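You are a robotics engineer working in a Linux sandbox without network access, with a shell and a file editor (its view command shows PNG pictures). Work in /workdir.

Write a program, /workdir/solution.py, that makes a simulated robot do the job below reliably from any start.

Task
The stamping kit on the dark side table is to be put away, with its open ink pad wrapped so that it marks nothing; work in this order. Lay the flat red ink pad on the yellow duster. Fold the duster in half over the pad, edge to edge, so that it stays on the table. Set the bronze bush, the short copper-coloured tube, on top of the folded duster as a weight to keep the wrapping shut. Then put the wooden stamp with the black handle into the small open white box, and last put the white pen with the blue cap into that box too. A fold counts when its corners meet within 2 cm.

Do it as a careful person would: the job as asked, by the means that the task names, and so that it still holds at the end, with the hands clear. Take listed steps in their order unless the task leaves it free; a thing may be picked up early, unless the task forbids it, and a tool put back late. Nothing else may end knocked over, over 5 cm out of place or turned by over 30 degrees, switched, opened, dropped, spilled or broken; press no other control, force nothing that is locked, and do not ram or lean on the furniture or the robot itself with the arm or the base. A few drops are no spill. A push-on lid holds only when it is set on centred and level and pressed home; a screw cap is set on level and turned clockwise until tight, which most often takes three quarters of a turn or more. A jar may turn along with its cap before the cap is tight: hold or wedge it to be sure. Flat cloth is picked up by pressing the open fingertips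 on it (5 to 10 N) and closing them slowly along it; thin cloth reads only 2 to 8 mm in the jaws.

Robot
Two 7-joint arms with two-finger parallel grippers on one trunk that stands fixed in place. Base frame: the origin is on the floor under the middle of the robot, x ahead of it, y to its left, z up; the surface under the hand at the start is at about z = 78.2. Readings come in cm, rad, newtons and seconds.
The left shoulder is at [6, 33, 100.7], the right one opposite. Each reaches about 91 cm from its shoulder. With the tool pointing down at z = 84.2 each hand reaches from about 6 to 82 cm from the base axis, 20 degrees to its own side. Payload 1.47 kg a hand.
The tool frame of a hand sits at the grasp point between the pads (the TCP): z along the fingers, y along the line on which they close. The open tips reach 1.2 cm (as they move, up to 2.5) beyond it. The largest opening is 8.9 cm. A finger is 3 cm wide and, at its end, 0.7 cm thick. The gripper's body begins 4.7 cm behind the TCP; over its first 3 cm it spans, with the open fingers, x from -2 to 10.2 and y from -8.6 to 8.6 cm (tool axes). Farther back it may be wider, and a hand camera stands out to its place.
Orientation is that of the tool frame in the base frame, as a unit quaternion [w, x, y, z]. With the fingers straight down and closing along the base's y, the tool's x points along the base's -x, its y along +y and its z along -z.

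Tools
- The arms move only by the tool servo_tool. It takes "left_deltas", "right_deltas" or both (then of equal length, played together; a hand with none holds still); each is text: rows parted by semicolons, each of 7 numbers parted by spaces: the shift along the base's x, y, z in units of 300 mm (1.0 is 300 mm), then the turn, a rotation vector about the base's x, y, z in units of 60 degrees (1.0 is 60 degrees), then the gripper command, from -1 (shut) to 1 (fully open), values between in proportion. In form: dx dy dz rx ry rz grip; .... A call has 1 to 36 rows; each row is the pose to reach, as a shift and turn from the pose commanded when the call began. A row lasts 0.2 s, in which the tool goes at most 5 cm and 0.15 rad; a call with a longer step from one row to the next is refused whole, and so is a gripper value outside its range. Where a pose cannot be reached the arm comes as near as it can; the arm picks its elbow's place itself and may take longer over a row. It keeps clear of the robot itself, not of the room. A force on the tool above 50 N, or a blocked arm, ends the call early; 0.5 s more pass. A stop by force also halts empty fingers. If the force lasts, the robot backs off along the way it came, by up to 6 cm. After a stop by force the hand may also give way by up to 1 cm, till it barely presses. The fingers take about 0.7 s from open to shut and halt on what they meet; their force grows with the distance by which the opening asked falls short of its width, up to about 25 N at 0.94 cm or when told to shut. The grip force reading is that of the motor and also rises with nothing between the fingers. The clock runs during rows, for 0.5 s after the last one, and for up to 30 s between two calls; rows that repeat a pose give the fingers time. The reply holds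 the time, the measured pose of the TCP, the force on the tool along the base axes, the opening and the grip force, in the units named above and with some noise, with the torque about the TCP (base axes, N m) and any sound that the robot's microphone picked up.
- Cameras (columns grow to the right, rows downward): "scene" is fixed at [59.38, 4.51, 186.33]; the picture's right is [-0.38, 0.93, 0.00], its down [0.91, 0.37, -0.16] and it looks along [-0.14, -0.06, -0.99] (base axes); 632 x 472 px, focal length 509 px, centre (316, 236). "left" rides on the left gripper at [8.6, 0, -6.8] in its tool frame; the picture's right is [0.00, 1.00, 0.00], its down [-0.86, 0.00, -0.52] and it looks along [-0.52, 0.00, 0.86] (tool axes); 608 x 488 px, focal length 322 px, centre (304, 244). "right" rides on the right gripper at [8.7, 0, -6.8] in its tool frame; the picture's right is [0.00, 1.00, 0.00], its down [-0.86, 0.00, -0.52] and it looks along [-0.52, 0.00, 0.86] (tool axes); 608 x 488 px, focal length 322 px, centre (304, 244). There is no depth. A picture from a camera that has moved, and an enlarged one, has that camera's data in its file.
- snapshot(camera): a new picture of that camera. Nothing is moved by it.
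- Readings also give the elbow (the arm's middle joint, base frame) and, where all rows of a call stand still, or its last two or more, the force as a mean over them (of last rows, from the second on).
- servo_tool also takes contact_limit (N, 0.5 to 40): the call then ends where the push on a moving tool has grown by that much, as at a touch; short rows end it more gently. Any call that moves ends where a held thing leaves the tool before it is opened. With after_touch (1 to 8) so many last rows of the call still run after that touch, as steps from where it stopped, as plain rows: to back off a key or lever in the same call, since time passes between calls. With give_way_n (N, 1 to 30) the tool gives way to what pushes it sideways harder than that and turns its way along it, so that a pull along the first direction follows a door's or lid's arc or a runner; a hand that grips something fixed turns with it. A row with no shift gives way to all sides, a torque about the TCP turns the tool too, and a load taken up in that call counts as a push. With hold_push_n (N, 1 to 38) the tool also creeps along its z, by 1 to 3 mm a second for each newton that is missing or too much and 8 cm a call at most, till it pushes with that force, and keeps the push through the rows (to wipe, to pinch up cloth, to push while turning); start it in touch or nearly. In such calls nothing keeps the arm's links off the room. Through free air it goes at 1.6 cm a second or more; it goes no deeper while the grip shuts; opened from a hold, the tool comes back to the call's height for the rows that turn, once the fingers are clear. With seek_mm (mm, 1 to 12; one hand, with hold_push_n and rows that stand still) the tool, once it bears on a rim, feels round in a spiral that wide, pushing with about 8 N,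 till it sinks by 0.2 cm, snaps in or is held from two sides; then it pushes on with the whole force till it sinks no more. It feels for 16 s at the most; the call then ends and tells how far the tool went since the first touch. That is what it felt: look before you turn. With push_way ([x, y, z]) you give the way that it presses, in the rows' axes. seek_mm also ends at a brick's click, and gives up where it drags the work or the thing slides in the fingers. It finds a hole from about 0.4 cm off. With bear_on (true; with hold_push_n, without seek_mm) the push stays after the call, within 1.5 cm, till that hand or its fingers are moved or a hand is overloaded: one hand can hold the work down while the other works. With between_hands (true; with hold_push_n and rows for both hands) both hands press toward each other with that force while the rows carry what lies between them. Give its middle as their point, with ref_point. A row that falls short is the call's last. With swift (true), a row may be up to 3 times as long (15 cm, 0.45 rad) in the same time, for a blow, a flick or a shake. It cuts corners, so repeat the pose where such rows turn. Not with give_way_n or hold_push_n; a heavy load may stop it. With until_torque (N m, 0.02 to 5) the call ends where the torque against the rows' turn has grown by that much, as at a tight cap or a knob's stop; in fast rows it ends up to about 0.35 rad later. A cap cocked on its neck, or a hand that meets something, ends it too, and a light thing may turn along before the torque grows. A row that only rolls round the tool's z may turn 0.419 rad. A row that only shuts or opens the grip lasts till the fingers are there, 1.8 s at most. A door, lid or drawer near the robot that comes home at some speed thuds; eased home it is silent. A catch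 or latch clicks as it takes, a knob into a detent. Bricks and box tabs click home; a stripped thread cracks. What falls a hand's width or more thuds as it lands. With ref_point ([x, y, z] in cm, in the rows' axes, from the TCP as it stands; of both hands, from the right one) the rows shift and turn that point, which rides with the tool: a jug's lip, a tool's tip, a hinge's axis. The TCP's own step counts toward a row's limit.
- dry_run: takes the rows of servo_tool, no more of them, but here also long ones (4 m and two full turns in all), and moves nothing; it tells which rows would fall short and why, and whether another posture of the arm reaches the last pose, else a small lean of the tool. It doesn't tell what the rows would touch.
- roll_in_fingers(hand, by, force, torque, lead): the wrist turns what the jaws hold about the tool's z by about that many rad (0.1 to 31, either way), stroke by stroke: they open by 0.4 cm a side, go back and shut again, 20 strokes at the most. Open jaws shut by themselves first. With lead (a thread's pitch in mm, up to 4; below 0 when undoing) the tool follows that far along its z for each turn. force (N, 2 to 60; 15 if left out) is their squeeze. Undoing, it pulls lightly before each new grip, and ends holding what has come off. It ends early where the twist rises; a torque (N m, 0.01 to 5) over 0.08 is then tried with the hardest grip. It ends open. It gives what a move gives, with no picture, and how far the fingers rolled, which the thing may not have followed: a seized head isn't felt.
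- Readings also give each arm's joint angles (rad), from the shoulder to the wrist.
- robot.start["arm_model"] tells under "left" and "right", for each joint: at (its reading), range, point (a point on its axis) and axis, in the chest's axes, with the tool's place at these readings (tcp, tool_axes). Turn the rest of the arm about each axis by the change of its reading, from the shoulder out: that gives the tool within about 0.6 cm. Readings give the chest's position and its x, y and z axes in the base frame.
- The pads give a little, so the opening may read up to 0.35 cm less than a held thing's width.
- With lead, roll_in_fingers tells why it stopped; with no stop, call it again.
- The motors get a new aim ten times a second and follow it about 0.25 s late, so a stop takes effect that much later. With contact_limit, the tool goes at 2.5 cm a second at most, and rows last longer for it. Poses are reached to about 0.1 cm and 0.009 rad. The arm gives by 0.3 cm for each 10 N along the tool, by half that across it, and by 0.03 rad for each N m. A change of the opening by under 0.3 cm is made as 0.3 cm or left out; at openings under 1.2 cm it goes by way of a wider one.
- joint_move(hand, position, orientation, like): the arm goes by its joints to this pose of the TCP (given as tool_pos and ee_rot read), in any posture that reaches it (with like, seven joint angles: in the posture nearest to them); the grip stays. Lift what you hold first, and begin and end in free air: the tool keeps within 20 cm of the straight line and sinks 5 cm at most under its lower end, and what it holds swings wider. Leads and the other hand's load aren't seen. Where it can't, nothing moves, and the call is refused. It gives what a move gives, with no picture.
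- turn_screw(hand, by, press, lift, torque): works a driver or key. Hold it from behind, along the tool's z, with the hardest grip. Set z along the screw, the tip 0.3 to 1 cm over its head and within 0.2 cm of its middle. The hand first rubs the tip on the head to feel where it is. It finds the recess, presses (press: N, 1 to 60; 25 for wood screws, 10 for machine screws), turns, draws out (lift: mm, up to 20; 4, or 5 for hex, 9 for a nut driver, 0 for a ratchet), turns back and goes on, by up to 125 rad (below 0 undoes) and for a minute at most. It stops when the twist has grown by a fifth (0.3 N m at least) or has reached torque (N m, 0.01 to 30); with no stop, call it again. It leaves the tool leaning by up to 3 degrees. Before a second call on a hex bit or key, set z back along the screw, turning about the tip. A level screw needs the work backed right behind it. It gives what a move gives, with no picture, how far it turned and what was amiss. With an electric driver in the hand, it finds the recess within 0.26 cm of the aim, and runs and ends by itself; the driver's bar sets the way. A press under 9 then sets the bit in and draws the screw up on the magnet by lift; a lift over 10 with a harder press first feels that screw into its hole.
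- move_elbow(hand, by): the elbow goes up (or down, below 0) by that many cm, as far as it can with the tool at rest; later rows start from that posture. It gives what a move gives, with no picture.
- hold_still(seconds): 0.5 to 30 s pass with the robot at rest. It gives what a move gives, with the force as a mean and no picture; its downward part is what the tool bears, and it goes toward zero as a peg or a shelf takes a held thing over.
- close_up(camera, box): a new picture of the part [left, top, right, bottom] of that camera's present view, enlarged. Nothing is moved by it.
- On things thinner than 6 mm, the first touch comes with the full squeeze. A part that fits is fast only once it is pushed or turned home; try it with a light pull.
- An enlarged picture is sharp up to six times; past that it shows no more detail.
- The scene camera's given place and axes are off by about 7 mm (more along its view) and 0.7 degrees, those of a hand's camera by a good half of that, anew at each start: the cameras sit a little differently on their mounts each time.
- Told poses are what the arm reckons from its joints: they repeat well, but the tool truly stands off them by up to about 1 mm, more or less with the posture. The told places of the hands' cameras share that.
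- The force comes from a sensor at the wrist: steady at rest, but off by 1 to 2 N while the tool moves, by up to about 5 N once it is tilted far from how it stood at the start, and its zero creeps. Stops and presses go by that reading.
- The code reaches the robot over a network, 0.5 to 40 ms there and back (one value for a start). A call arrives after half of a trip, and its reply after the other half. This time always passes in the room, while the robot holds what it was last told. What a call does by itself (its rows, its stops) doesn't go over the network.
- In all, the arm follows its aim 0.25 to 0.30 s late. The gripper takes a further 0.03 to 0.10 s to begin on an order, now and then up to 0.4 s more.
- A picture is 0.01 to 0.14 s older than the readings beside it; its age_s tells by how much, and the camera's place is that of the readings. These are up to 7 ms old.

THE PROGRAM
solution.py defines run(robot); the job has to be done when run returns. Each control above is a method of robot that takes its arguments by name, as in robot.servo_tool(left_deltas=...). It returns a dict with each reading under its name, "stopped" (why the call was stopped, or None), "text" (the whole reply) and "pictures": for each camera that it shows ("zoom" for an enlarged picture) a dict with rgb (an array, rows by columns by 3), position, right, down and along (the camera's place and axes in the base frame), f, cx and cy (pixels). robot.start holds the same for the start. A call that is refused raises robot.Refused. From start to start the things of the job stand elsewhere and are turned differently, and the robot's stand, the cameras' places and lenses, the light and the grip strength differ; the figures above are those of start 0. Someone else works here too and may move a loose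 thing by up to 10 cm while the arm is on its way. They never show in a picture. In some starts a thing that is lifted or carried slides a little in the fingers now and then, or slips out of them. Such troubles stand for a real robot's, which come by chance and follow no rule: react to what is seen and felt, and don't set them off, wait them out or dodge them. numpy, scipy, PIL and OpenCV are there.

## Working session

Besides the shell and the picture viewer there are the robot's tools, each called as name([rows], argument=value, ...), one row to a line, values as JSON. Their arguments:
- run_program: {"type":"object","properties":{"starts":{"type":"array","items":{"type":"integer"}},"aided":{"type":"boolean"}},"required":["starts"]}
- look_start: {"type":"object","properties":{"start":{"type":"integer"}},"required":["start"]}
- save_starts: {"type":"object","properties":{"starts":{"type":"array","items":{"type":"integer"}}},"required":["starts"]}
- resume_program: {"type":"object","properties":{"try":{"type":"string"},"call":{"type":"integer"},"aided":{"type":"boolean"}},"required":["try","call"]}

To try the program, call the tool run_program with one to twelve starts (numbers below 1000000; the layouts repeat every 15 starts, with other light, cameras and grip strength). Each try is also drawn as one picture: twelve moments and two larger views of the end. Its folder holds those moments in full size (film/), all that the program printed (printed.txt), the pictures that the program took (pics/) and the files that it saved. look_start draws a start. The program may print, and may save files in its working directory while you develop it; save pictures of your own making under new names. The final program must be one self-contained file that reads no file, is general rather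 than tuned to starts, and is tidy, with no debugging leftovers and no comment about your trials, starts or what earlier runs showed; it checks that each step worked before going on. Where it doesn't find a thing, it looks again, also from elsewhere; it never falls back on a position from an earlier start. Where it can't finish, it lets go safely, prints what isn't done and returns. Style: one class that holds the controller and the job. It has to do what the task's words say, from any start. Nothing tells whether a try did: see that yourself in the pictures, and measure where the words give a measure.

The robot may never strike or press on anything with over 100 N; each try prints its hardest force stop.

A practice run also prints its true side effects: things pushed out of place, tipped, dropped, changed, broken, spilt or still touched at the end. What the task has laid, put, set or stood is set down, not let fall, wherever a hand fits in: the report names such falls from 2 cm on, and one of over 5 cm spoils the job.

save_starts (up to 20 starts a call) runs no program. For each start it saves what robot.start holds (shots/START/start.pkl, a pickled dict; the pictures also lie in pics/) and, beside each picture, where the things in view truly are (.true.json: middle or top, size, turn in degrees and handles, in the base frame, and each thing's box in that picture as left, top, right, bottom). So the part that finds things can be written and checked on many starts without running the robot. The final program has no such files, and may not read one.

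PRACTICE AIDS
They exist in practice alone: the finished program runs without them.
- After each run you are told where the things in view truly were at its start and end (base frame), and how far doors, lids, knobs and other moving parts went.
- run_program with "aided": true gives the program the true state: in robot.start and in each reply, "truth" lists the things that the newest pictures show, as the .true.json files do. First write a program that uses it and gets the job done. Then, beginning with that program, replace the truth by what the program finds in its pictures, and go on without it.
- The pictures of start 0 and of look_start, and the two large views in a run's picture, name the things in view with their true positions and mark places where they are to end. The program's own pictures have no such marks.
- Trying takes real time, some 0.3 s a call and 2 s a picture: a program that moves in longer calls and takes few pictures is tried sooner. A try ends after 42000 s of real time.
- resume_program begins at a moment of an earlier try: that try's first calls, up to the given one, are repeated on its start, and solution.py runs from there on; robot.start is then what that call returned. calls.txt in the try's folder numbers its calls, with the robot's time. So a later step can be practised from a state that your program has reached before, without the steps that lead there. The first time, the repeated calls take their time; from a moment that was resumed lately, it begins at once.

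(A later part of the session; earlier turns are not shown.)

```bash
cd /workdir && cat src/e_plan.py
```

```text
    # ------------------------------------------------------------------------------ planning

    @staticmethod
    def hand_blocks(opening):
        """Blocks (ranges of x, y and z in the tool frame) round the fingers, then the rest."""
        tips, inner = tip_length(opening), opening / 2
        fingers = [[(-half, half), sorted((side * inner, side * (inner + thick))), (-7, tips - up)]
                   for half, thick, up in FINGER_SHAPE for side in (1, -1)]
        knuckles = 6.4 + opening / 4
        return np.array(fingers + [[(-2, 2), (-knuckles, knuckles), (-10, -4.35)],
                                   [(0, 10.2), (-1.8, 1.8), (-14, -4.7)],
                                   [(-2.6, 2.6), (-5.5, 5.5), (-15, -7.1)],
                                   [(-4, 4), (-3.5, 3.5), (-28, -7.1)]])

    @staticmethod
    def corners(blocks):
        return blocks[:, [0, 1, 2], list(product((0, 1), repeat=3))]

    def body_of(self, name):
        return out_of(self.places[name], self.points_of(name))

    def skyline(self, names):
        """The highest points of these things, which are what a hand from above can meet."""
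        points = np.vstack([self.body_of(name) for name in names])
        points = points[np.argsort(-points[:, 2])]
        return points[np.unique(np.round(points[:, :2] / 0.4), axis=0, return_index=True)[1]]

    def others(self, name):
        return [other for other in self.places if other != name]

    @staticmethod
    def clearance(frame, blocks, points):
        """The least distance from the blocks in a frame to the points, if it is under 3."""
        local = into(frame, points)
        near = np.all((local > blocks[..., 0].min(0) - 3) & (local < blocks[..., 1].max(0) + 3), 1)
        local = local[near, None]
        outside = np.maximum(np.maximum(blocks[..., 0] - local, local - blocks[..., 1]), 0)
        return np.sqrt((outside ** 2).sum(2).min(initial=9))

    @staticmethod
    def gap(points, others):
        """The least level distance between two sets of points."""
        return cKDTree(others[:, :2]).query(points[:, :2])[0].min(initial=np.inf)

    def strain(self, hand, pose):
        """How awkward a pose is for the arm; infinite if it is out of reach."""
        wrist = self.frame_of(pose) @ shift(z=-WRIST_BEHIND)
        shoulder = into(wrist, SHOULDER[hand])
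        span = np.hypot(shoulder[2], np.linalg.norm(shoulder[:2]) - WRIST_ASIDE)
        out = heading(pose[:3] - SHOULDER[hand])
        roll_left = np.pi - abs(SIDE[hand] * (pose[3] - out) - np.pi)
        if not WRIST_RANGE[0] < span < WRIST_RANGE[1] or roll_left < ROLL_MARGIN:
            return np.inf
        leaning = 8 * np.linalg.norm(pose[4:]) - 4 * pose[4:] @ [np.cos(out), np.sin(out)]
        from_counter = self.table_half[1] + into(self.table, wrist[:3, 3])[1]
        failures = sum(np.linalg.norm((pose - bad) * [1, 1, 0, 8, 8, 8]) < 1 for bad in self.shunned)
        return (leaning + max(0, 0.7 - roll_left) + 0.6 * max(0, FOREARM_ROOM - from_counter)
                + 3 * failures)

    def wall_room(self, pose, blocks):
        """How far the hand is from the wall behind the table and the counter on its right."""
        x, y, z = into(self.table, out_of(self.frame_of(pose), self.corners(blocks))).T
        return min(self.table_half[0] - np.max(x + WALL_FITTINGS * (z > 12)),
                   self.table_half[1] + y.min())

    def cost(self, hand, pose, opening, obstacles, rise):
        """How bad it is to come down on a pose from that far above; infinite if it can't be."""
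        strain = max(self.strain(hand, pose), self.strain(hand, raised(pose, rise)))
        if strain == np.inf:
            return strain
        frame, blocks = self.frame_of(pose), self.hand_blocks(opening)
        walls = min(self.wall_room(pose, blocks), self.wall_room(raised(pose, rise), blocks))
        things = self.clearance(frame, blocks, obstacles)
        if min(walls, things) < 0.15 or out_of(frame, self.corners(blocks))[..., 2].min() < self.top:
            return np.inf
        return strain + 0.6 / things + max(0, 1 - walls / 3)

    def grasps(self, name, hand):
        """Tool frames that hold a thing where it lies, each with a penalty."""
        thing, place = THINGS[name], self.places[name]
        axis = place[:3, 2 if thing.topples else 0]
        upright, foot = abs(axis[2]) > 0.7, self.body_of(name)[:, 2].min()
        yaws = np.arange(0, 2 * np.pi, np.pi / 6 if upright else np.pi)
        yaws += heading(place[:3, 0] if upright else axis)
        for yaw, along in product(yaws, thing.holds):
            waist = out_of(place, [along, 0, thing.waist])
            out = heading(waist - SHOULDER[hand]) - yaw
            leans = [turn(y=angle) for angle in (0, -0.15, 0.15, -0.3, 0.3, -0.5, 0.5, -0.79, 0.79)]
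            if thing.rounded:
                leans += [turn(angle * np.sin(out), -angle * np.cos(out)) for angle in (.15, .3, .45)]
            for lean in leans:
                frame = (shift(*waist) @ turn(z=yaw) @ lean @ FINGERS_DOWN
                         @ shift(z=GRASP_DEPTH - tip_length(thing.width)))
                tips = np.vstack([self.corners(self.hand_blocks(width)[:2])
                                  for width in (thing.width, thing.wide)])
                lift = max(0, foot + 0.17 - out_of(frame, tips)[..., 2].min())
                if lift < GRASP_DEPTH + 0.3:
                    yield 0.4 * abs(along) + lift, shift(z=lift) @ frame

    def best_target(self, hand, name, grip, targets, bound=np.inf):
        """The (cost, frame) of the best target for a thing whose frame in the tool is grip."""
        obstacles, best = self.skyline(self.others(name)), (bound, None)
        for penalty, target in sorted(targets, key=lambda option: option[0]):
            if penalty >= best[0]:
                break
            pose = self.pose_of(hand, target @ np.linalg.inv(grip))
            rise = OVER_BOX if self.in_box(target[:3, 3]) else LIFTS[1]
            cost = penalty + self.cost(hand, pose, THINGS[name].width + LET_GO, obstacles, rise)
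            if cost < best[0]:
                best = cost, target
        return best

    def plan_grasp(self, name, targets):
        """The hand and the grasp that best take a thing to a target; or None."""
        obstacles, options = self.skyline(self.others(name)), []
        for hand in HANDS:
            for penalty, frame in self.grasps(name, hand):
                pose = self.pose_of(hand, frame)
                crossing = max(0, -SIDE[hand] * pose[1]) / 20
                cost = self.cost(hand, pose, THINGS[name].wide, obstacles, HOVER - 2)
                options.append((penalty + crossing + cost, hand, frame))
        least, best = np.inf, None
        for cost, hand, frame in sorted(options, key=lambda option: option[0]):
            if cost >= least:
                break
            grip = np.linalg.inv(frame) @ self.places[name]
            more, target = self.best_target(hand, name, grip, targets, least - cost)
            if target is not None:
                least = cost + more
                best = SimpleNamespace(hand=hand, grasp=frame, grip=grip)
        return best

    def carrying_way(self, hand, end):
        """The lowest way on which the load and the hand pass over all things, to above a pose."""
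        start, obstacles = self.pose(hand), self.skyline(self.others(self.load.name))
        points = out_of(self.load.grip, self.points_of(self.load.name))
        load = np.c_[points.min(0) - [0, 0, 10], points.max(0)]
        blocks = np.vstack([self.hand_blocks(self.opening(hand)), [load]])
        blocks[:, :2] += -1.5, 1.5
        for lift in LIFTS:
            height = max(end[2] + lift, start[2]) - self.top
            way = self.route(self.hover(start, height), self.hover(end, height))
            if all(self.clearance(self.frame_of(pose), blocks, obstacles) > 1.4
                   for pose in self.in_steps(way, 1.5)):
                break
        return way

    def free_spots(self, name, keep_off, toward):
        """Targets on the bare table, clear of some points, the better the nearer to a place."""
        place = self.places[name]
        resting = shift(-place[0, 3], -place[1, 3], -self.body_of(name)[:, 2].min()) @ place
        shape = self.points_of(name)[::3]
        trees = [(cKDTree(points[:, :2]), room) for points, room in (
            (self.skyline(self.others(name)), 3.5), (self.paper, 1.5), (keep_off, 5.0))]
        spots = out_of(self.table, self.grid([0, 0, 0], self.table_half - 8, 3.0).reshape(-1, 3))
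        targets = []
        for spot, yaw in product(spots, np.arange(-3, 5) * np.pi / 4):
            target = shift(*spot) @ turn(z=yaw) @ resting
            points = out_of(target, shape)
            if self.on_table(points, 3).all() and all(
                    tree.query(points[:, :2])[0].min() > room for tree, room in trees):
                targets.append((0.15 * np.linalg.norm(spot - toward) + 0.3 * abs(yaw), target))
        return targets

    def pad_targets(self):
        """On the duster's near half, with room at the fold for the cloth to rise over it."""
        middle = self.duster.frame @ shift(-PAD_FROM_MIDDLE, 0, CLOTH)
        return [(0, middle @ turn(z=yaw)) for yaw in (np.pi / 2, -np.pi / 2)]

    def bush_targets(self):
        middle = self.duster.frame @ shift(0.3, 0, WRAPPED_HEIGHT)
        return [(0, middle @ turn(z=yaw) @ end_up) for yaw in np.arange(12) * np.pi / 6
                for end_up in (np.eye(4), shift(z=3) @ turn(x=np.pi))]

    def stamp_targets(self):
        """In the box's corners, standing or lying as it does now, and best out of the pen's way."""
        rest = self.places["stamp"]
        rest = turn(z=-heading(rest[:3, 0])) @ shift(*-rest[:3, 3]) @ rest
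        pen, targets = self.plan_grasp("pen", self.pen_targets()), []
        for quarter, corner in product(range(4), np.array([*product((1, -1), repeat=2)])):
            turned = turn(z=quarter * np.pi / 2) @ rest
            points = out_of(turned, self.points_of("stamp"))
            x, y = corner * (BOX_INSIDE - 0.6 - (points[:, :2] * corner).max(0))
            spot = self.places["box"] @ shift(x, y, BOX_FLOOR - points[:, 2].min())
            hindrance = 0
            if pen:
                later = copy(self)
                later.places = {**self.places, "stamp": spot @ turned}
                hindrance, _ = later.best_target(pen.hand, "pen", pen.grip, later.pen_targets(), 14)
            targets += [(hindrance + 2 * inward + 3 * drop,
                         spot @ shift(*-inward * corner, drop) @ turned)
                        for inward, drop in product((0, 1), (0, 0.7, 1.4))]
        return targets

    def pen_targets(self):
        """Lines across the box's floor past the stamp, or just above if the hand needs that."""
        stamp, targets = self.skyline(["stamp"]), []
        shape = np.array([[(-7.1, 7.1), (-0.5, 0.5), (0, 10)]])
        for yaw, y in product(np.radians(np.arange(-40, 41, 10)), np.arange(-4, 4.1)):
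            line = shift(0, y, BOX_FLOOR) @ turn(z=yaw)
            walls = np.min(BOX_INSIDE - np.abs(out_of(line, self.corners(shape))[..., :2]))
            for drop in (0, 0.45, 0.9, 1.5, 3.6):
                target = self.places["box"] @ shift(z=drop) @ line
                room = min(walls, self.clearance(target, shape, stamp))
                if room > 0.4:
                    targets += [(3 * drop + 1 / room, target @ turn(z=way)) for way in (0, np.pi)]
        return targets

    def along_fold(self, distance):
        """The change of a pose that takes it toward the duster's far edge."""
        return np.r_[distance * self.duster.frame[:3, 0], 0, 0, 0]

    def fold_way(self, hand, far, near):
        """A hand's poses from its pinch at a far corner, over the pad, to the near corner."""
        away, left = self.duster.frame[:3, :2].T
        inward = -SIDE[hand] * PINCH_INSET * left + [0, 0, tip_length(0)]
        start = far - BITE * away + inward + [0, 0, CLOTH]
        end = near + LANDING * away + inward + [0, 0, LANDING_HEIGHT]
        rise = np.array([0, 0, ARC * np.linalg.norm(end - start)])
        attitude = turn(z=heading(away) - np.pi / 2) @ FINGERS_DOWN
        spots = [start + (end - start) * (1 - np.cos(angle)) / 2 + rise * np.sin(angle)
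                 for angle in np.linspace(0, np.pi, 25)]
        return np.array([self.pose_of(hand, shift(*spot) @ attitude) for spot in spots])

    def fold_sweep(self, by):
        """The (pose, blocks) of the hands in a fold of the shifted duster; None if out of reach."""
        sweep = []
        for hand, corners in zip(HANDS, self.duster.corners):
            way = self.fold_way(hand, *corners + by)
            pinch = way[0] + self.along_fold(PINCH_OPENING / 2)
            release = way[-1] - self.along_fold(RELEASE_OPENING / 2)
            if self.strain(hand, raised(pinch, 2)) == np.inf:
                return None
            sweep += [(pinch, self.hand_blocks(PINCH_OPENING)),
                      (release, self.hand_blocks(RELEASE_OPENING))]
            sweep += [(pose, self.hand_blocks(0.5)) for pose in way[::3]]
        return sweep

    def plan_site(self):
        """Where the duster can be folded with the least ado: its shift, and what is in the way."""
        tops = {name: self.skyline([name]) for name in self.places}
        away = self.duster.frame[:3, 0]
        shifts = [self.duster.frame[:3, :2] @ step
                  for step in product(np.arange(-18, 4, 1.5), np.arange(-9, 10, 1.5))]
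        best, least = None, np.inf
        for by in sorted(shifts, key=np.linalg.norm):
            length = np.linalg.norm(by)
            if length >= least:
                break
            spare = 1.2 if length else 0.05 if self.pad_laid() else 0.4
            sweep = self.fold_sweep(by + spare * away) and self.fold_sweep(by)
            if not sweep or min(self.wall_room(*stage) for stage in sweep) < spare - 0.5:
                continue
            cloth = np.vstack([self.duster.points + part * by for part in (0.3, 0.65, 1)])
            in_way = [name for name, points in tops.items() if (length or name != "pad") and min(
                self.gap(points, cloth),
                *(self.clearance(self.frame_of(pose), blocks, points) for pose, blocks in sweep)
            ) < spare]
            hemmed_in = length and (self.gap(cloth, self.paper) < 0.6
                                    or not self.on_table(cloth, 2).all())
            ado = length + 6 * len(in_way)
            if "box" not in in_way and not hemmed_in and ado < least:
                best, least = SimpleNamespace(shift=by, in_way=in_way, cloth=cloth), ado
        if best is None:
            raise RuntimeError("there is no room to fold the duster")
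        return best
```

```bash
cd /workdir && cat src/f_job.py; cat dev/wrap.py; cat dev/build.sh
```

```text
    # ------------------------------------------------------------------------ handling things

    def holds_load(self):
        return abs(self.opening(self.load.hand) - THINGS[self.load.name].width) < 0.7

    def pick_up(self, name, hand, grasp):
        """Grips a thing, after making sure twice that it is still where it was seen."""
        thing, planned = THINGS[name], self.places[name]
        self.travel({hand: self.hover(self.pose_of(hand, grasp))}, thing.wide)
        self.confirm_place(hand, name, 1.5)
        grasp = self.places[name] @ np.linalg.inv(planned) @ grasp
        pose = self.pose_of(hand, grasp)
        self.move({hand: [self.hover(pose), raised(pose, 4)]}, CAREFUL)
        self.feel(hand, pose)
        self.confirm_pose(hand, pose)
        self.confirm_place(hand, name, 1.0)
        self.play({hand: [pose] * 4}, np.linspace(thing.width + 0.6, max(0, thing.width - 1.5), 4))
        grip = np.linalg.inv(self.tool(hand)) @ self.places[name]
        grip = shift(y=-out_of(grip, [0, 0, thing.waist])[1]) @ grip
        self.load = SimpleNamespace(hand=hand, name=name, grip=grip, origin=self.pose(hand))
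        if not self.holds_load():
            self.load = None
            raise RuntimeError(f"the fingers missed the {name}")

    def confirm_place(self, hand, name, tolerance):
        expected = self.places[name]
        if (not self.find(self.look(hand), name)
                or self.displacement(name, expected, self.places[name]) > tolerance):
            raise RuntimeError(f"the {name} is no longer where it was")

    def carry(self, pose):
        """Takes the load to above a pose."""
        self.follow({self.load.hand: self.carrying_way(self.load.hand, pose)}, CAREFUL)
        if not self.holds_load():
            raise RuntimeError(f"the {self.load.name} has slipped")

    def look_around_load(self):
        """Updates the other things' places, and gives the names of those that were seen."""
        view = self.look_at_table()
        self.hide(view, self.tool(self.load.hand) @ self.load.grip, [self.points_of(self.load.name)])
        return [name for name in self.in_sight() if name != self.load.name and self.find(view, name)]

    def look_over_target(self):
        """Sees how the load sits in the fingers by now, and whether the box is still under it."""
        hand, name = self.load.hand, self.load.name
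        seen, view = self.look_around_load(), self.look(hand)
        score, frame = self.refine(view, name, self.tool(hand) @ self.load.grip)
        if score > NEW_MATCH:
            self.load.grip = np.linalg.inv(self.tool(hand)) @ frame
        if self.in_box(frame[:3, 3]):
            self.hide(view, frame, [points for points, _ in THINGS[name].parts])
            if not self.find(view, "box") and "box" not in seen:
                raise RuntimeError("the box is no longer where it was")

    def aim(self, targets):
        """The hand's pose for the best of the targets, as the load is held now."""
        _, target = self.best_target(self.load.hand, self.load.name, self.load.grip, targets)
        if target is None:
            raise RuntimeError(f"the {self.load.name} can't be put down as it is held")
        return self.pose_of(self.load.hand, target @ np.linalg.inv(self.load.grip))

    def put_down(self, targets):
        """Carries the load over the best target, looks at both again, and sets it down."""
        hand, name = self.load.hand, self.load.name
        self.look_around_load()
        self.carry(self.aim(targets()))
        for _ in range(3):
            self.look_over_target()
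            before, held = self.pose(hand), self.tool(hand) @ self.load.grip
            pose = self.aim([(penalty + 0.5 * self.displacement(name, held, target), target)
                             for penalty, target in targets()])
            self.carry(pose)
            if np.linalg.norm((pose - before)[:2]) < 2.5:
                break
        self.feel(hand, raised(pose, -0.25))
        held = self.tool(hand) @ self.load.grip
        if self.pose(hand)[2] > pose[2] + 1.6 and not (name == "pen" and self.boxed(name, held)):
            self.shunned.append(pose)
            raise RuntimeError(f"the {name} met something on its way down")
        self.places[name] = self.settled(name, held, self.floor_under(name, held))
        self.let_go()

    def let_go(self):
        hand, self.load = self.load.hand, None
        self.set_jaws(hand, min(WIDE_OPEN, self.opening(hand) + LET_GO))
        self.move({hand: [raised(self.pose(hand), 3), self.hover(self.pose(hand))]}, CAREFUL)

    def transfer(self, name, targets):
        """Puts a thing on one of its targets, or on the way there if no one grip will do."""
        options = targets()
        plan = self.plan_grasp(name, options)
        if plan is None and options:
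            halfway = (self.places[name][:3, 3] + options[0][1][:3, 3]) / 2
            options = self.free_spots(name, self.duster.points, halfway)
            plan, targets = self.plan_grasp(name, options), lambda: options
        if plan is None:
            raise RuntimeError(f"no hand can get at the {name}")
        self.pick_up(name, plan.hand, plan.grasp)
        self.put_down(targets)

    def free_hands(self):
        """After a mishap: puts back what is still held, and lifts the opened hands clear."""
        if self.load and self.opening(self.load.hand) > self.asked_opening[self.load.hand] + 0.4:
            hand, origin = self.load.hand, self.load.origin
            try:
                self.follow({hand: self.carrying_way(hand, origin)}, CAREFUL)
            except RuntimeError:
                origin = raised(self.pose(hand), origin[2] - self.pose(hand)[2])
            self.load = None
            self.feel(hand, origin)
        self.load = None
        for hand in HANDS:
            if self.pose(hand)[2] < self.top + HOVER - 1:
                self.set_jaws(hand, min(WIDE_OPEN, self.opening(hand) + LET_GO))
                self.move({hand: [self.hover(self.pose(hand))]}, CAREFUL)

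    # -------------------------------------------------------------------- handling the duster

    def slide_duster(self, by):
        """Draws the duster along with two fingertips on its leading part."""
        spot = self.duster.frame[:3, 3] + unit(by) * (self.duster.depths.mean() / 2 - 2.5)
        obstacles, options = self.skyline(self.places), []
        for hand, yaw in product(HANDS, heading(by) + np.array([0, 0.4, -0.4, np.pi])):
            frame = shift(*spot) @ turn(z=yaw) @ FINGERS_DOWN @ shift(z=-tip_length(7) - CLOTH)
            start = self.pose_of(hand, frame)
            options.append((sum(self.cost(hand, pose, 7, obstacles, HOVER - 2)
                                for pose in (start, start + np.r_[by, 0, 0, 0])), hand, start))
        cost, hand, start = min(options, key=lambda option: option[0])
        if cost == np.inf:
            raise RuntimeError("no hand can draw the duster nearer")
        self.travel({hand: self.hover(start)}, 7)
        self.move({hand: [raised(start, 3.5)]}, CAREFUL)
        self.feel(hand, raised(start, -0.5))
        self.confirm_pose(hand, start)
        start = self.pose(hand)
        self.move({hand: [start] * 3 + [start + np.r_[by, 0, 0, 0]]}, 0.6, hold_push_n=4)
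        self.move({hand: [raised(self.pose(hand), 3)]}, 1.0)

    def pinch_corners(self, pinches):
        """Presses the inner fingers on the cloth, and scoops its edge up with the outer ones."""
        outward = self.along_fold(PINCH_OPENING / 2)
        self.move({hand: [raised(pose + outward, 2)] for hand, pose in pinches.items()},
                  CAREFUL, PINCH_OPENING)
        for hand, pose in pinches.items():
            self.feel(hand, raised(pose + outward, -0.6))
            self.confirm_pose(hand, pose + outward)
        shut = np.r_[0, 0, np.linspace(0, 1, 7), 1, 1]
        self.play({hand: self.pose(hand) - np.outer(shut, outward) for hand in pinches},
                  PINCH_OPENING * (1 - shut), hold_push_n=6)

    def holds_cloth(self):
        return all(self.opening(hand) > 0.08 for hand in HANDS)

    def release_cloth(self, side):
        """Opens both hands toward one side only, away from the pad, and lifts them."""
        outward = self.along_fold(side * RELEASE_OPENING / 2)
        parts = np.array([0.6, 1, 1, 1])
        self.play({hand: self.pose(hand) + np.outer(parts, outward) for hand in HANDS},
                  RELEASE_OPENING * parts)
        self.move({hand: [raised(self.pose(hand), 4)] for hand in HANDS}, 1.0)

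    def corner_seen(self, hand, view, end, expected):
        """A corner of the duster in a hand's view, if it shows near where it is expected."""
        points, _ = self.patch_of(view, "yellow", 0.12)
        if len(points):
            corner = self.corner_of(points, self.duster.frame, end, hand)
            if np.linalg.norm(corner - expected) < 2:
                return corner
        return expected

    def fold_duster(self):
        """Takes both far corners over the pad and lays them on the near ones."""
        far, near = (dict(zip(HANDS, self.duster.corners[:, end])) for end in (0, 1))
        ways = {hand: self.fold_way(hand, far[hand], near[hand]) for hand in HANDS}
        self.travel({hand: self.hover(way[5]) for hand, way in ways.items()}, PINCH_OPENING)
        for hand in HANDS:
            far[hand] = self.corner_seen(hand, self.look(hand), FAR, far[hand])
            ways[hand] = self.fold_way(hand, far[hand], near[hand])
        self.pinch_corners({hand: way[0] for hand, way in ways.items()})
        if not self.holds_cloth():
            self.release_cloth(FAR)
            raise RuntimeError("the fingers missed the duster's edge")
        self.play({hand: way[1:13] for hand, way in ways.items()})
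        for hand in HANDS:
            near[hand] = self.corner_seen(hand, self.look(hand), NEAR, near[hand])
            ways[hand] = self.fold_way(hand, far[hand], near[hand])
        if not self.holds_cloth():
            self.play({hand: way[12:0:-1] for hand, way in ways.items()})
            self.release_cloth(FAR)
            raise RuntimeError("the duster slipped out of the fingers")
        self.play({hand: way[13:] for hand, way in ways.items()})
        self.release_cloth(NEAR)

    # ------------------------------------------------------------------------------- the job

    def doubled(self):
        return self.duster.depths.max() < 0.6 * self.duster.widths.max()

    def pad_laid(self):
        pad = np.linalg.inv(self.duster.frame) @ self.places["pad"]
        return (abs(pad[0, 3] + PAD_FROM_MIDDLE) < 0.6 and abs(pad[1, 3]) < 1.5
                and abs(pad[0, 0]) < 0.1)

    def weighted(self):
        bush = np.linalg.inv(self.duster.frame) @ self.places["bush"]
        return abs(bush[2, 2]) > 0.9 and np.linalg.norm(bush[:2, 3]) < 2

    def wrapped(self):
        half = self.duster.widths.mean() / 2
        return (not self.ink_shows and self.duster.depths.max() < half + 0.5
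                and np.ptp(self.duster.widths) < 2.5)

    def goals_left(self):
        reached = [self.pad_laid() if not self.doubled() else True, self.wrapped(),
                   self.doubled() and self.weighted(),
                   *(self.boxed(name, self.places[name]) for name in FOR_THE_BOX)]
        return [goal for goal, done in zip(GOALS, reached) if not done]

    def next_step(self):
        """The title and the action of what is to be done now."""
        if not self.doubled():
            site = self.plan_site()
            if site.in_way:
                name = site.in_way[0]
                spots = partial(self.free_spots, name, site.cloth, self.places[name][:3, 3])
                return f"move the {name} aside", partial(self.transfer, name, spots)
            if site.shift.any():
                return "draw the duster clear", partial(self.slide_duster, site.shift)
        actions = (partial(self.transfer, "pad", self.pad_targets), self.fold_duster,
                   partial(self.transfer, "bush", self.bush_targets),
                   partial(self.transfer, "stamp", self.stamp_targets),
                   partial(self.transfer, "pen", self.pen_targets))
        return self.undone[0], actions[GOALS.index(self.undone[0])]

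    def run(self):
        """Looks, does the first thing that is still to be done, and looks again."""
        tries, mishaps = Counter(), 0
        while mishaps < MOST_MISHAPS:
            title = "see what is to be done"
            try:
                self.free_hands()
                if self.duster is None:
                    self.get_bearings()
                self.survey()
                self.undone = self.goals_left()
                if not self.undone:
                    print("The job is done.")
                    return
                title, action = self.next_step()
                tries[title] += 1
                if tries[title] > MOST_TRIES:
                    break
                action()
            except (RuntimeError, self.robot.Refused) as mishap:
                print(f"Trying to {title}: {mishap}")
                mishaps += 1
        with suppress(RuntimeError, self.robot.Refused):
            self.free_hands()
        print("Not done:", "; ".join(self.undone))


def run(robot):
    StampKitJob(robot).run()


# ---- development logging (never part of the final file)
import builtins, time, pickle, traceback
np.set_printoptions(precision=2, suppress=True, linewidth=200)
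def print(*a): builtins.print(*a, file=open('log.txt', 'a'))
TN = {'pad': 'red ink pad', 'bush': 'bronze bush', 'stamp': 'paid stamp', 'pen': 'ballpoint pen', 'box': 'small white box'}
class Spy:
    def __init__(s, r):
        s.r = r; s.start = r.start; s.Refused = r.Refused; s.truth = {}; s.n = 0; s.note(r.start); s.pics = []; s.job = None
    def note(s, rep):
        for t in rep.get('truth') or []: s.truth[t['name']] = t
    def __getattr__(s, k):
        def f(**kw):
            rep = getattr(s.r, k)(**kw); s.note(rep); s.n += 1; J = s.job
            if k in ('snapshot', 'close_up'):
                p = dict(list(rep['pictures'].values())[0]); p['rgb'] = cv2.imencode('.png', p['rgb'])[1]
                pickle.dump(dict(n=s.n, cam=kw['camera'], pic=p, truth=dict(s.truth), job={a: ({x: y for x, y in b.items() if x not in ('pictures', 'truth')} if a == 'state' else b) for a, b in vars(J).items() if a != 'robot'}), open('data.pkl', 'ab'))
            elif k == 'servo_tool':
                for h in HANDS:
                    if h + '_deltas' in kw: print('      .', s.n, rep['time_s'], h[0], np.array(rep[h + '_tool_pos']) - [0, 0, J.top], 'w', rep[h + '_grip_width'], 'F', rep[h + '_contact_force'], 'el', rep[h + '_elbow'], 'q7', rep[h + '_joint angles'][6], (rep['stopped'] or '')[-40:])
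            return rep
        return f
class Dev(StampKitJob):
    def err(s, n, F):
        t = s.robot.truth.get(TN[n])
        if not t: return ''
        c = out_of(F, (s.points_of(n).min(0) + s.points_of(n).max(0)) / 2)
        return f"err {c - t['centre']} {0 if n == 'bush' else (np.degrees(heading(F[:3, 0])) - t['yaw'] + (90 if n == 'box' else 0) + 90) % 180 - 90:.0f} tilt {t.get('tilt')}{' TIPPED' if abs(F[2, 2]) < .7 else ''}"
    def refine(s, v, n, F):
        r = super().refine(v, n, F)
        if not getattr(s, 'quiet', 0) and (v.camera != 'scene' or r[0] < .6): print('    refine', s.robot.n, v.camera, n, f'{r[0]:.2f}', s.err(n, r[1]))
        return r
    def search(s, v, n, *a):
        s.quiet = 1; r = super().search(v, n, *a); s.quiet = 0
        print('    search', s.robot.n, v.camera, n, f'{r[0]:.2f}', s.err(n, r[1])); return r
    def cloth(s, tag):
        d = s.robot.truth.get('yellow duster')
        if d:
            C = np.array(d['own_corners']); print('  CLOTH', tag, 'L', C[0] - C[1], 'R', C[3] - C[2], 'gap %.2f %.2f' % (np.linalg.norm(C[0] - C[1]), np.linalg.norm(C[3] - C[2])), 'top', round(d['top_z'] - s.top, 1))
    def find_duster(s, v):
        r = super().find_duster(v); d = s.duster
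        if r: print('  duster', d.frame[:2, 3], 'depths', d.depths, 'widths', d.widths, 'area', round(d.area)); s.cloth('seen')
        return r
    def corner_seen(s, h, v, end, e):
        r = super().corner_seen(h, v, end, e); d = s.robot.truth.get('yellow duster')
        if d:
            C = np.array(d['own_corners'])[{('left', 1): 0, ('left', -1): 1, ('right', -1): 2, ('right', 1): 3}[h, end]]
            print('  corner', h, end, 'before', (e - C)[:2], 'now', (r - C)[:2])
        return r
    def get_bearings(s):
        super().get_bearings(); t = s.robot.truth.get('side table top')
        if t:
            D = np.linalg.inv(shift(*t['top']) @ turn(z=np.radians(t['yaw'] + 180))) @ s.table
            print('TOP err %.2f' % (s.top - t['top'][2]), D[:2, 3] - s.table_half, D[:2, 3] + s.table_half)
    def next_step(s):
        t = time.process_time(); r = super().next_step(); print('STEP', s.robot.n, s.state['time_s'], r and r[0], 'cpu %.1f' % (time.process_time() - t)); return r
    def plan_grasp(s, n, T):
        t = time.process_time(); r = super().plan_grasp(n, T); print('  grasp', n, r and (r.hand, s.pose_of(r.hand, r.grasp)), 'cpu %.1f' % (time.process_time() - t)); return r
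    def let_go(s):
        t = s.robot.truth.get(TN[s.load.name], {}); print('  let go', s.load.name, s.pose(s.load.hand), 'foot', round(t.get('foot_top_z', [0])[0] - s.top, 2), 'tilt', t.get('tilt')); super().let_go()
    def slide_duster(s, by):
        print('  slide', by); super().slide_duster(by)
def run(robot):
    spy = Spy(robot); spy.job = Dev(spy)
    try: spy.job.run()
    except Exception: print(traceback.format_exc())
#!/bin/bash
# build.sh [dev [extra.py]] : final file, or with the logging wrapper
cd /workdir; cat src/[a-f]_*.py > /tmp/core.py
if [ "$1" = dev ]; then cat /tmp/core.py dev/wrap.py $2 > solution.py; else cp /tmp/core.py solution.py; fi
python3 -m py_compile solution.py && wc -l solution.py
```

```bash
cd /workdir && cat dev/tplan.py && cat dev/ed.py && dev/build.sh dev && time timeout 550 python3 dev/tplan.py 2>&1 | tail -90
```

```text
import sys,time,pickle; sys.path[:0]=['dev','/tmp']
from core import *
from tab import truth
np.set_printoptions(precision=2,suppress=True,linewidth=200)
N={'pad':'red ink pad','bush':'bronze bush','stamp':'paid stamp','pen':'ballpoint pen','box':'small white box'}
def set_duster(J,C):
    c=np.array([[C[0],C[1]],[C[3],C[2]]],float); c[...,2]=J.top
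    a,b=np.meshgrid(np.linspace(0,1,50),np.linspace(0,1,50)); a=a.reshape(-1,1); b=b.reshape(-1,1)
    J.duster=SimpleNamespace(frame=shift(*c.mean((0,1)))@turn(z=heading((c[0]-c[1]).mean(0))-np.pi/2),corners=c,points=a*(b*c[0,0]+(1-b)*c[0,1])+(1-a)*(b*c[1,0]+(1-b)*c[1,1]),depths=np.linalg.norm(c[:,0]-c[:,1],axis=1),widths=np.linalg.norm(c[0]-c[1],axis=1))
def make(s):
    T=truth(s); J=StampKitJob(SimpleNamespace(start=pickle.load(open(f'shots/{s}/start.pkl','rb')))); t=T['side table top']; J.top=t['top'][2]
    J.table=shift(*t['top'])@turn(z=np.radians(t['yaw']+180))@shift(-3,-1); J.table_half=np.array([26.7,40.3])
    for n in N: t=T[N[n]]; J.places[n]=shift(*t['centre'][:2],J.top)@turn(z=np.radians(t['yaw']+(90 if n=='box' else 0)))
    J.paper=out_of(J.table,block(21,15,0,0)+[14,29,0])
    if 'picking list' in T: set_duster(J,T['picking list']['own_corners']); J.paper=J.duster.points
    set_duster(J,T['yellow duster']['own_corners']); return J
def do(J,n,T,out):
    t=time.time(); p=J.plan_grasp(n,T)
    if p is None: out.append(f'{n}: NONE({len(T)}) {time.time()-t:.0f}s'); return False
    p=(p.hand,p.grasp); g=np.linalg.inv(p[1])@J.places[n]; c,F=J.best_target(p[0],n,g,T); P=J.pose_of(p[0],F@np.linalg.inv(g))
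    out.append(f"{n}:{p[0][0]} c{c:.1f} l{np.linalg.norm(P[4:]):.2f}"+(f" z{F[2,3]-J.top:.1f}" if n=='pen' else '')+f" {time.time()-t:.1f}s"); J.places[n]=F; return True
def sim(J):
    out=[]; t=time.time()
    try: S=J.plan_site()
    except RuntimeError as e: return ['NONE '+str(e)]
    out.append(f'{S.shift[:2]} {S.in_way} {time.time()-t:.1f}s')
    for n in S.in_way: do(J,n,J.free_spots(n,S.swept,J.places[n][:3,3]),out)
    c=J.duster.corners+S.shift; set_duster(J,[c[0,0],c[0,1],c[1,1],c[1,0]])
    S=J.plan_site()
    if S.in_way or S.shift.any(): out.append(f'AGAIN {S.shift} {S.in_way}')
    do(J,'pad',J.pad_targets(),out); set_duster(J,[c[0].mean(0),c[0,1],c[1,1],c[1].mean(0)])
    for n in ('bush','stamp','pen'): do(J,n,getattr(J,n+'_targets')(),out)
    return out
if __name__=='__main__':
    for s in list(range(15))+[22,23,25,40]: print(s,' | '.join(sim(make(s))))
import glob
def sub(old,new,count=1):
    hits=[p for p in sorted(glob.glob('/workdir/src/*.py')+['/workdir/dev/wrap.py']) if old in open(p).read()]
    assert len(hits)==1 and (count==0 or open(hits[0]).read().count(old)==count),(hits,old)
    s=open(hits[0]).read(); open(hits[0],'w').write(s.replace(old,new))
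def method(name,new):
    """replace a whole method (without its decorator)"""
    import re
    for p in sorted(glob.glob('/workdir/src/*.py')):
        s=open(p).read(); m=re.search(r'^    def %s\(.*?(?=\n\n    (?:def |@|# ---)|\n\n\ndef |\n?\Z)'%name,s,re.S|re.M)
        if m: open(p,'w').write(s[:m.start()]+new.strip('\n')+s[m.end():]); return
    raise KeyError(name)
1319 solution.py
0 [0. 0.] [] 0.0s | pad:l c0.2 l0.00 0.0s | bush:r c0.4 l0.00 0.1s | stamp:r c6.4 l0.00 0.6s | pen:r c5.4 l0.00 z1.3 0.6s
1 [0. 0.] [] 0.0s | pad:l c0.2 l0.00 0.0s | bush:r c0.4 l0.00 0.1s | stamp:r c6.4 l0.00 0.3s | pen:r c5.4 l0.00 z1.3 0.7s
2 [-1.49  0.19] [] 0.0s | pad:l c0.2 l0.00 0.0s | bush:r c0.4 l0.00 0.2s | stamp:r c7.8 l0.00 0.3s | pen:r c6.4 l0.00 z1.3 0.8s
3 [-1.5  -0.11] [] 0.0s | pad:l c0.2 l0.00 0.0s | bush:r c0.4 l0.00 0.2s | stamp:r c6.4 l0.00 0.5s | pen:r c5.4 l0.00 z1.3 0.7s
4 [-4.61  1.13] [] 0.2s | pad:l c0.2 l0.00 0.0s | bush:r c0.4 l0.00 0.1s | stamp:r c9.3 l0.00 0.4s | pen:r c6.4 l0.15 z1.3 0.6s
5 [0. 0.] [] 0.0s | pad:l c0.2 l0.00 0.0s | bush:r c0.4 l0.00 0.1s | stamp:r c7.6 l0.00 0.5s | pen:r c6.6 l0.00 z1.3 0.9s
6 [0. 0.] [] 0.0s | pad:l c0.2 l0.00 0.0s | bush:r c0.4 l0.00 0.1s | stamp:r c6.7 l0.00 0.4s | pen:r c5.7 l0.00 z1.3 0.7s
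Traceback (most recent call last):
  File "/workdir/dev/tplan.py", line 35, in <module>
    for s in list(range(15))+[22,23,25,40]: print(s,' | '.join(sim(make(s))))
                                                               ~~~^^^^^^^^^
  File "/workdir/dev/tplan.py", line 27, in sim
    for n in S.in_way: do(J,n,J.free_spots(n,S.swept,J.places[n][:3,3]),out)
                                             ^^^^^^^
AttributeError: 'types.SimpleNamespace' object has no attribute 'swept'
real	0m26.898s
user	0m26.947s
sys	0m0.060s
```

```bash
cd /workdir && sed -i 's/S.swept/S.cloth/; s/list(range(15))+\[22,23,25,40\]/(map(int,sys.argv[1:]) if sys.argv[1:] else list(range(15))+[22,23,25,40])/' dev/tplan.py && time timeout 550 python3 dev/tplan.py 7 8 9 10 11 12 13 14 22 23 25 40 37 52 55 67 70 85 2>&1 | tail -90
```

```text
7 [-5.99 -0.25] ['pen'] 0.6s | pen:r c2.8 l0.00 z0.0 0.1s | pad:l c0.2 l0.00 0.0s | bush:r c0.4 l0.00 0.2s | stamp:r c9.5 l0.15 0.2s | pen:r c7.9 l0.15 z1.9 0.7s
8 [-1.5   0.06] [] 0.0s | pad:l c0.2 l0.00 0.0s | bush:r c0.4 l0.00 0.3s | stamp:r c8.0 l0.00 0.4s | pen:r c6.8 l0.00 z1.3 1.0s
9 [0. 0.] [] 0.0s | pad:l c0.2 l0.00 0.0s | bush:r c0.4 l0.00 0.1s | stamp:r c6.4 l0.00 0.4s | pen:r c5.4 l0.00 z1.3 0.7s
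10 [-13.23   3.08] ['pen'] 0.8s | pen:r c4.2 l0.00 z0.0 0.1s | pad:l c0.2 l0.00 0.0s | bush:r c0.4 l0.00 0.2s | stamp:r c18.5 l0.15 0.5s | pen:r c14.2 l0.15 z4.0 0.6s
11 [0. 0.] ['bush'] 0.4s | bush:r c0.9 l0.00 0.1s | pad:l c0.2 l0.00 0.0s | bush:r c0.4 l0.00 0.2s | stamp:r c6.6 l0.00 0.4s | pen:r c5.6 l0.00 z1.3 0.7s
12 [0. 0.] [] 0.0s | pad:l c0.2 l0.00 0.0s | bush:r c0.4 l0.00 0.2s | stamp:r c9.6 l0.15 0.5s | pen:r c6.3 l0.00 z1.3 0.8s
13 [0. 0.] [] 0.0s | pad:l c0.2 l0.00 0.0s | bush:r c0.4 l0.00 0.1s | stamp:r c7.9 l0.00 0.5s | pen:r c5.9 l0.00 z0.9 1.8s
14 [0. 0.] [] 0.0s | pad:l c0.2 l0.00 0.0s | bush:r c0.4 l0.00 0.2s | stamp:r c6.4 l0.00 0.4s | pen:r c5.4 l0.00 z1.3 0.7s
22 [0. 0.] [] 0.0s | pad:l c0.2 l0.00 0.0s | bush:r c0.4 l0.00 0.2s | stamp:r c6.9 l0.00 0.3s | pen:r c5.6 l0.00 z1.3 0.5s
23 [-5.94  1.72] ['bush'] 0.8s | bush:r c1.4 l0.00 0.2s | pad:l c0.2 l0.00 0.0s | bush:r c0.4 l0.00 0.3s | stamp:r c9.7 l0.00 0.5s | pen:r c6.0 l0.15 z0.9 1.8s
25 [-13.23   3.08] ['pen'] 0.8s | pen:r c4.2 l0.00 z0.0 0.1s | pad:l c0.2 l0.00 0.0s | bush:r c0.4 l0.00 0.2s | stamp:r c17.1 l0.30 0.5s | pen:r c14.3 l0.15 z4.0 0.2s
40 [-13.23   3.08] ['pen'] 0.8s | pen:r c4.2 l0.00 z0.0 0.1s | pad:l c0.2 l0.00 0.0s | bush:r c0.4 l0.00 0.2s | stamp:r c17.1 l0.30 0.5s | pen:r c14.3 l0.15 z4.0 0.2s
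37 [0. 0.] [] 0.0s | pad:l c0.2 l0.00 0.0s | bush:r c0.4 l0.00 0.2s | stamp:r c6.9 l0.00 0.3s | pen:r c5.6 l0.00 z1.3 0.7s
52 [0. 0.] [] 0.0s | pad:l c0.2 l0.00 0.0s | bush:r c0.4 l0.00 0.2s | stamp:r c6.9 l0.00 0.3s | pen:r c5.6 l0.00 z1.3 0.7s
55 [-4.13  3.49] ['pen'] 0.7s | pen:r c0.9 l0.00 z0.0 0.0s | pad:l c0.2 l0.00 0.0s | bush:r c0.4 l0.00 0.2s | stamp:r c7.7 l0.00 0.4s | pen:r c6.4 l0.00 z1.3 0.9s
67 [0. 0.] [] 0.0s | pad:l c0.2 l0.00 0.0s | bush:r c0.4 l0.00 0.2s | stamp:r c6.9 l0.00 0.3s | pen:r c5.6 l0.00 z1.3 0.7s
70 [-2.3  6.3] [] 0.1s | pad:l c0.2 l0.00 0.0s | bush:r c0.4 l0.00 0.2s | stamp:r c7.7 l0.00 0.4s | pen:r c6.4 l0.00 z1.3 0.9s
85 [-4.13  3.49] ['pen'] 0.7s | pen:r c0.9 l0.00 z0.0 0.0s | pad:l c0.2 l0.00 0.0s | bush:r c0.4 l0.00 0.2s | stamp:r c7.7 l0.00 0.4s | pen:r c6.4 l0.00 z1.3 0.9s
real	1m18.491s
user	1m18.501s
sys	0m0.064s
```

run_program(starts=[10,7,12,4,11,2], aided=true)

```text
start 10: the program ran to its end; ended at 395 s after 204 calls; force stops 0; side effects: none; picture: runs/011_start10/film.png
truly, at the start (base frame, cm): red ink pad middle [51.7, 25.5, 79.4], turned -101.0 degrees; yellow duster middle [71.7, -4.8, 78.8], its own corners [[84.1, 5.3, 78.8], [62.4, 7.7, 78.9], [59.8, -14.2, 78.8], [81.5, -16.6, 78.9]], 100% lying open; side table top top [68.9, -4.3, 78.8], turned 175.0 degrees; bronze bush middle [58.0, -23.7, 80.2], turned -162.0 degrees; paid stamp middle [48.1, -35.4, 82.6], turned 169.0 degrees; small white box middle [79.8, -34.2, 82.2], turned -2.0 degrees; ballpoint pen middle [52.4, -5.1, 79.2], turned -117.0 degrees
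truly, at the end (base frame, cm): yellow duster middle [52.8, -1.3, 79.3], its own corners [[49.6, 10.3, 79.8], [49.7, 10.5, 78.9], [47.1, -11.3, 78.8], [47.3, -11.0, 79.8]], 50% lying open; side table top top [68.9, -4.3, 78.8], turned 175.0 degrees; bronze bush middle [53.4, -1.4, 81.7], turned 42.0 degrees; paid stamp middle [77.2, -31.0, 83.0], turned -97.0 degrees; small white box middle [79.8, -34.2, 82.2], turned -2.0 degrees; ballpoint pen middle [81.5, -35.4, 79.7], turned -122.0 degrees
truly, parts that move: microwave door turns from 0 (shut) to 100 (open) degrees: 0 at the start, 0 to 0 on the way, 0 at the end

start 7: the program ran to its end; ended at 333 s after 168 calls; force stops 0; side effects: none; picture: runs/011_start7/film.png
truly, at the start (base frame, cm): red ink pad middle [43.6, 14.2, 78.6], turned -34.0 degrees; yellow duster middle [66.1, -2.7, 78.0], its own corners [[76.8, 9.2, 78.0], [55.0, 8.2, 78.0], [55.9, -13.8, 78.0], [77.7, -12.8, 78.0]], 100% lying open; side table top top [63.3, -2.6, 77.9], turned -176.0 degrees; bronze bush middle [47.6, -22.3, 79.4], turned 47.0 degrees; paid stamp middle [54.7, -36.7, 81.8], turned -170.0 degrees; small white box middle [77.4, -27.4, 81.4], turned 35.0 degrees; ballpoint pen middle [44.0, -12.9, 78.4], turned 27.0 degrees
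truly, at the end (base frame, cm): red ink pad middle [55.4, -2.9, 78.7], turned -89.0 degrees; yellow duster middle [54.6, -3.2, 78.4], its own corners [[49.8, 7.7, 78.9], [49.7, 7.9, 78.0], [50.3, -14.0, 78.0], [50.6, -13.6, 78.9]], 49% lying open; side table top top [63.3, -2.6, 77.9], turned -176.0 degrees; bronze bush middle [54.6, -3.2, 80.9], turned 77.0 degrees; paid stamp middle [75.8, -21.8, 82.2], turned -151.0 degrees; small white box middle [77.5, -27.2, 81.4], turned 34.0 degrees; ballpoint pen middle [76.8, -27.4, 78.8], turned -25.0 degrees
truly, parts that move: microwave door turns from 0 (shut) to 100 (open) degrees: 0 at the start, 0 to 0 on the way, 0 at the end

start 12: the program ran to its end; ended at 266 s after 134 calls; force stops 0; side effects: none; picture: runs/011_start12/film.png
truly, at the start (base frame, cm): red ink pad middle [42.0, 22.2, 79.6], turned -151.0 degrees; yellow duster middle [56.2, -0.3, 79.0], its own corners [[66.3, 12.1, 79.0], [44.6, 10.0, 79.0], [46.5, -11.9, 79.0], [68.2, -9.9, 79.0]], 100% lying open; side table top top [53.4, -0.4, 78.9], turned -173.0 degrees; bronze bush middle [36.7, -13.4, 80.4], turned 173.0 degrees; paid stamp middle [39.2, -32.6, 82.8], turned -172.0 degrees; small white box middle [71.4, -27.2, 82.4], turned -27.0 degrees; ballpoint pen middle [43.0, -15.3, 79.4], turned 106.0 degrees; picking list middle [61.4, 25.7, 78.9], its own corners [[49.5, 30.6, 79.0], [52.8, 16.2, 78.9], [73.2, 20.8, 78.9], [70.0, 35.2, 78.9]], 100% lying open; office light switch middle [68.0, 54.7, 116.5], turned to 50.0 degrees (shut 0.0, open 50.0)
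truly, at the end (base frame, cm): red ink pad middle [49.6, 1.0, 79.7], turned 94.0 degrees; yellow duster middle [48.9, 0.6, 79.5], its own corners [[43.3, 11.2, 79.9], [43.5, 11.4, 79.0], [45.4, -10.4, 79.0], [45.5, -10.1, 79.9]], 50% lying open; side table top top [53.4, -0.4, 78.9], turned -173.0 degrees; bronze bush middle [49.3, 0.9, 81.9], turned 148.0 degrees; paid stamp middle [70.7, -32.9, 83.2], turned 157.0 degrees; small white box middle [71.4, -27.2, 82.4], turned -27.0 degrees; ballpoint pen middle [71.6, -27.4, 79.8], turned 32.0 degrees; office light switch middle [68.0, 54.7, 116.5], turned to 50.0 degrees (shut 0.0, open 50.0)
truly, parts that move: office light switch turns from 0 (shut) to 50 (open) degrees: 50 at the start, 50 to 50 on the way, 50 at the end; microwave door turns from 0 (shut) to 100 (open) degrees: 0 at the start, 0 to 0 on the way, 0 at the end

start 4: the program ran to its end; ended at 301 s after 150 calls; force stops 0; side effects: blue pen was dropped, not set down; ballpoint pen was let fall 10 cm into its place; picture: runs/011_start4/film.png
truly, at the start (base frame, cm): red ink pad middle [36.2, 31.9, 78.5], turned 24.0 degrees; yellow duster middle [60.3, 5.3, 78.0], its own corners [[70.5, 17.6, 78.0], [48.8, 15.7, 78.0], [50.6, -6.2, 78.0], [72.3, -4.3, 78.0]], 100% lying open; side table top top [57.5, 5.3, 77.9], turned -174.0 degrees; bronze bush middle [54.0, -28.6, 79.4], turned 27.0 degrees; paid stamp middle [61.7, -24.0, 81.8], turned 63.0 degrees; small white box middle [73.7, -11.9, 81.4], turned 88.0 degrees; ballpoint pen middle [44.8, 24.4, 78.3], turned 11.0 degrees; picking list middle [65.7, 31.3, 77.9], its own corners [[53.8, 36.3, 77.9], [57.0, 21.8, 77.9], [77.5, 26.3, 77.9], [74.3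, 40.8, 77.9]], 100% lying open
truly, at the end (base frame, cm): red ink pad middle [50.9, 6.3, 78.6], turned 96.0 degrees; yellow duster middle [50.1, 6.0, 78.4], its own corners [[44.8, 16.8, 78.9], [44.8, 16.9, 78.0], [46.5, -5.0, 78.0], [46.6, -4.6, 78.9]], 49% lying open; side table top top [57.5, 5.3, 77.9], turned -174.0 degrees; bronze bush middle [50.9, 6.5, 80.9], turned -59.0 degrees; paid stamp middle [68.1, -13.7, 82.2], turned -94.0 degrees; small white box middle [73.7, -12.0, 81.4], turned 88.0 degrees; ballpoint pen middle [74.3, -9.8, 78.7], turned -26.0 degrees
truly, parts that move: microwave door turns from 0 (shut) to 100 (open) degrees: 0 at the start, 0 to 0 on the way, 0 at the end

start 11: the program ran to its end; ended at 551 s after 266 calls; force stops 0; side effects: none; picture: runs/011_start11/film.png
truly, at the start (base frame, cm): red ink pad middle [35.4, 23.6, 77.7], turned 27.0 degrees; yellow duster middle [56.7, -6.0, 77.2], its own corners [[68.1, 5.2, 77.2], [46.3, 5.5, 77.2], [45.8, -16.5, 77.2], [67.6, -16.9, 77.2]], 100% lying open; side table top top [53.9, -5.8, 77.1], turned -180.0 degrees; bronze bush middle [42.1, -15.1, 78.6], turned 171.0 degrees; paid stamp middle [38.4, -31.8, 81.0], turned -92.0 degrees; small white box middle [66.1, -32.0, 80.6], turned 82.0 degrees; ballpoint pen middle [36.7, 1.7, 77.5], turned -22.0 degrees; microwave flex middle [76.5, -43.2, 94.2]; picking list middle [64.7, 19.3, 77.1], its own corners [[53.5, 25.4, 77.1], [55.1, 10.7, 77.1], [76.0, 13.1, 77.1], [74.3, 27.8, 77.1]], 100% lying open
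truly, at the end (base frame, cm): yellow duster middle [49.4, -5.8, 77.6], its own corners [[45.4, 5.6, 78.1], [45.2, 5.6, 77.2], [44.7, -16.4, 77.2], [44.8, -15.9, 78.1]], 49% lying open; side table top top [53.9, -5.8, 77.1], turned -180.0 degrees; bronze bush middle [50.2, -5.8, 80.1], turned 108.0 degrees; paid stamp middle [60.5, -33.3, 81.4], turned -99.0 degrees; small white box middle [66.1, -32.0, 80.6], turned 82.0 degrees; ballpoint pen middle [65.9, -32.1, 77.9], turned 141.0 degrees; picking list middle [64.7, 19.3, 77.1], its own corners [[53.5, 25.4, 77.1], [55.1, 10.7, 77.1], [76.0, 13.1, 77.1], [74.3, 27.8, 77.1]], 100% lying open
truly, parts that move: microwave door turns from 0 (shut) to 100 (open) degrees: 0 at the start, 0 to 0 on the way, 0 at the end

start 2: the program ran to its end; ended at 318 s after 151 calls; force stops 0; side effects: none; picture: runs/011_start2/film.png
truly, at the start (base frame, cm): red ink pad middle [39.0, 12.7, 78.2], turned -99.0 degrees; yellow duster middle [54.1, -12.8, 77.7], its own corners [[66.6, -2.9, 77.7], [44.9, -0.2, 77.7], [42.1, -22.0, 77.7], [63.8, -24.7, 77.7]], 100% lying open; side table top top [51.3, -12.3, 77.6], turned 174.0 degrees; bronze bush middle [31.7, -28.4, 79.1], turned 166.0 degrees; paid stamp middle [43.3, -41.9, 81.5], turned -74.0 degrees; small white box middle [63.0, -39.7, 81.1], turned 100.0 degrees; ballpoint pen middle [31.3, -2.9, 78.0], turned 72.0 degrees; picking list middle [64.7, 11.5, 77.6], its own corners [[54.2, 18.8, 77.6], [54.3, 4.0, 77.6], [75.3, 4.2, 77.6], [75.2, 19.0, 77.6]], 100% lying open
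truly, at the end (base frame, cm): red ink pad middle [49.1, -11.9, 78.3], turned -97.0 degrees; yellow duster middle [48.3, -12.0, 78.1], its own corners [[45.4, -0.3, 78.6], [45.4, -0.3, 77.7], [42.5, -22.1, 77.7], [42.7, -21.4, 79.4]], 49% lying open; side table top top [51.3, -12.3, 77.6], turned 174.0 degrees; bronze bush middle [49.2, -12.4, 80.6], turned -23.0 degrees; paid stamp middle [43.3, -41.9, 81.5], turned -74.0 degrees; small white box middle [63.0, -39.7, 81.1], turned 100.0 degrees; ballpoint pen middle [31.3, -2.9, 78.0], turned 72.0 degrees
truly, parts that move: microwave door turns from 0 (shut) to 100 (open) degrees: 0 at the start, 0 to 0 on the way, 0 at the end
```

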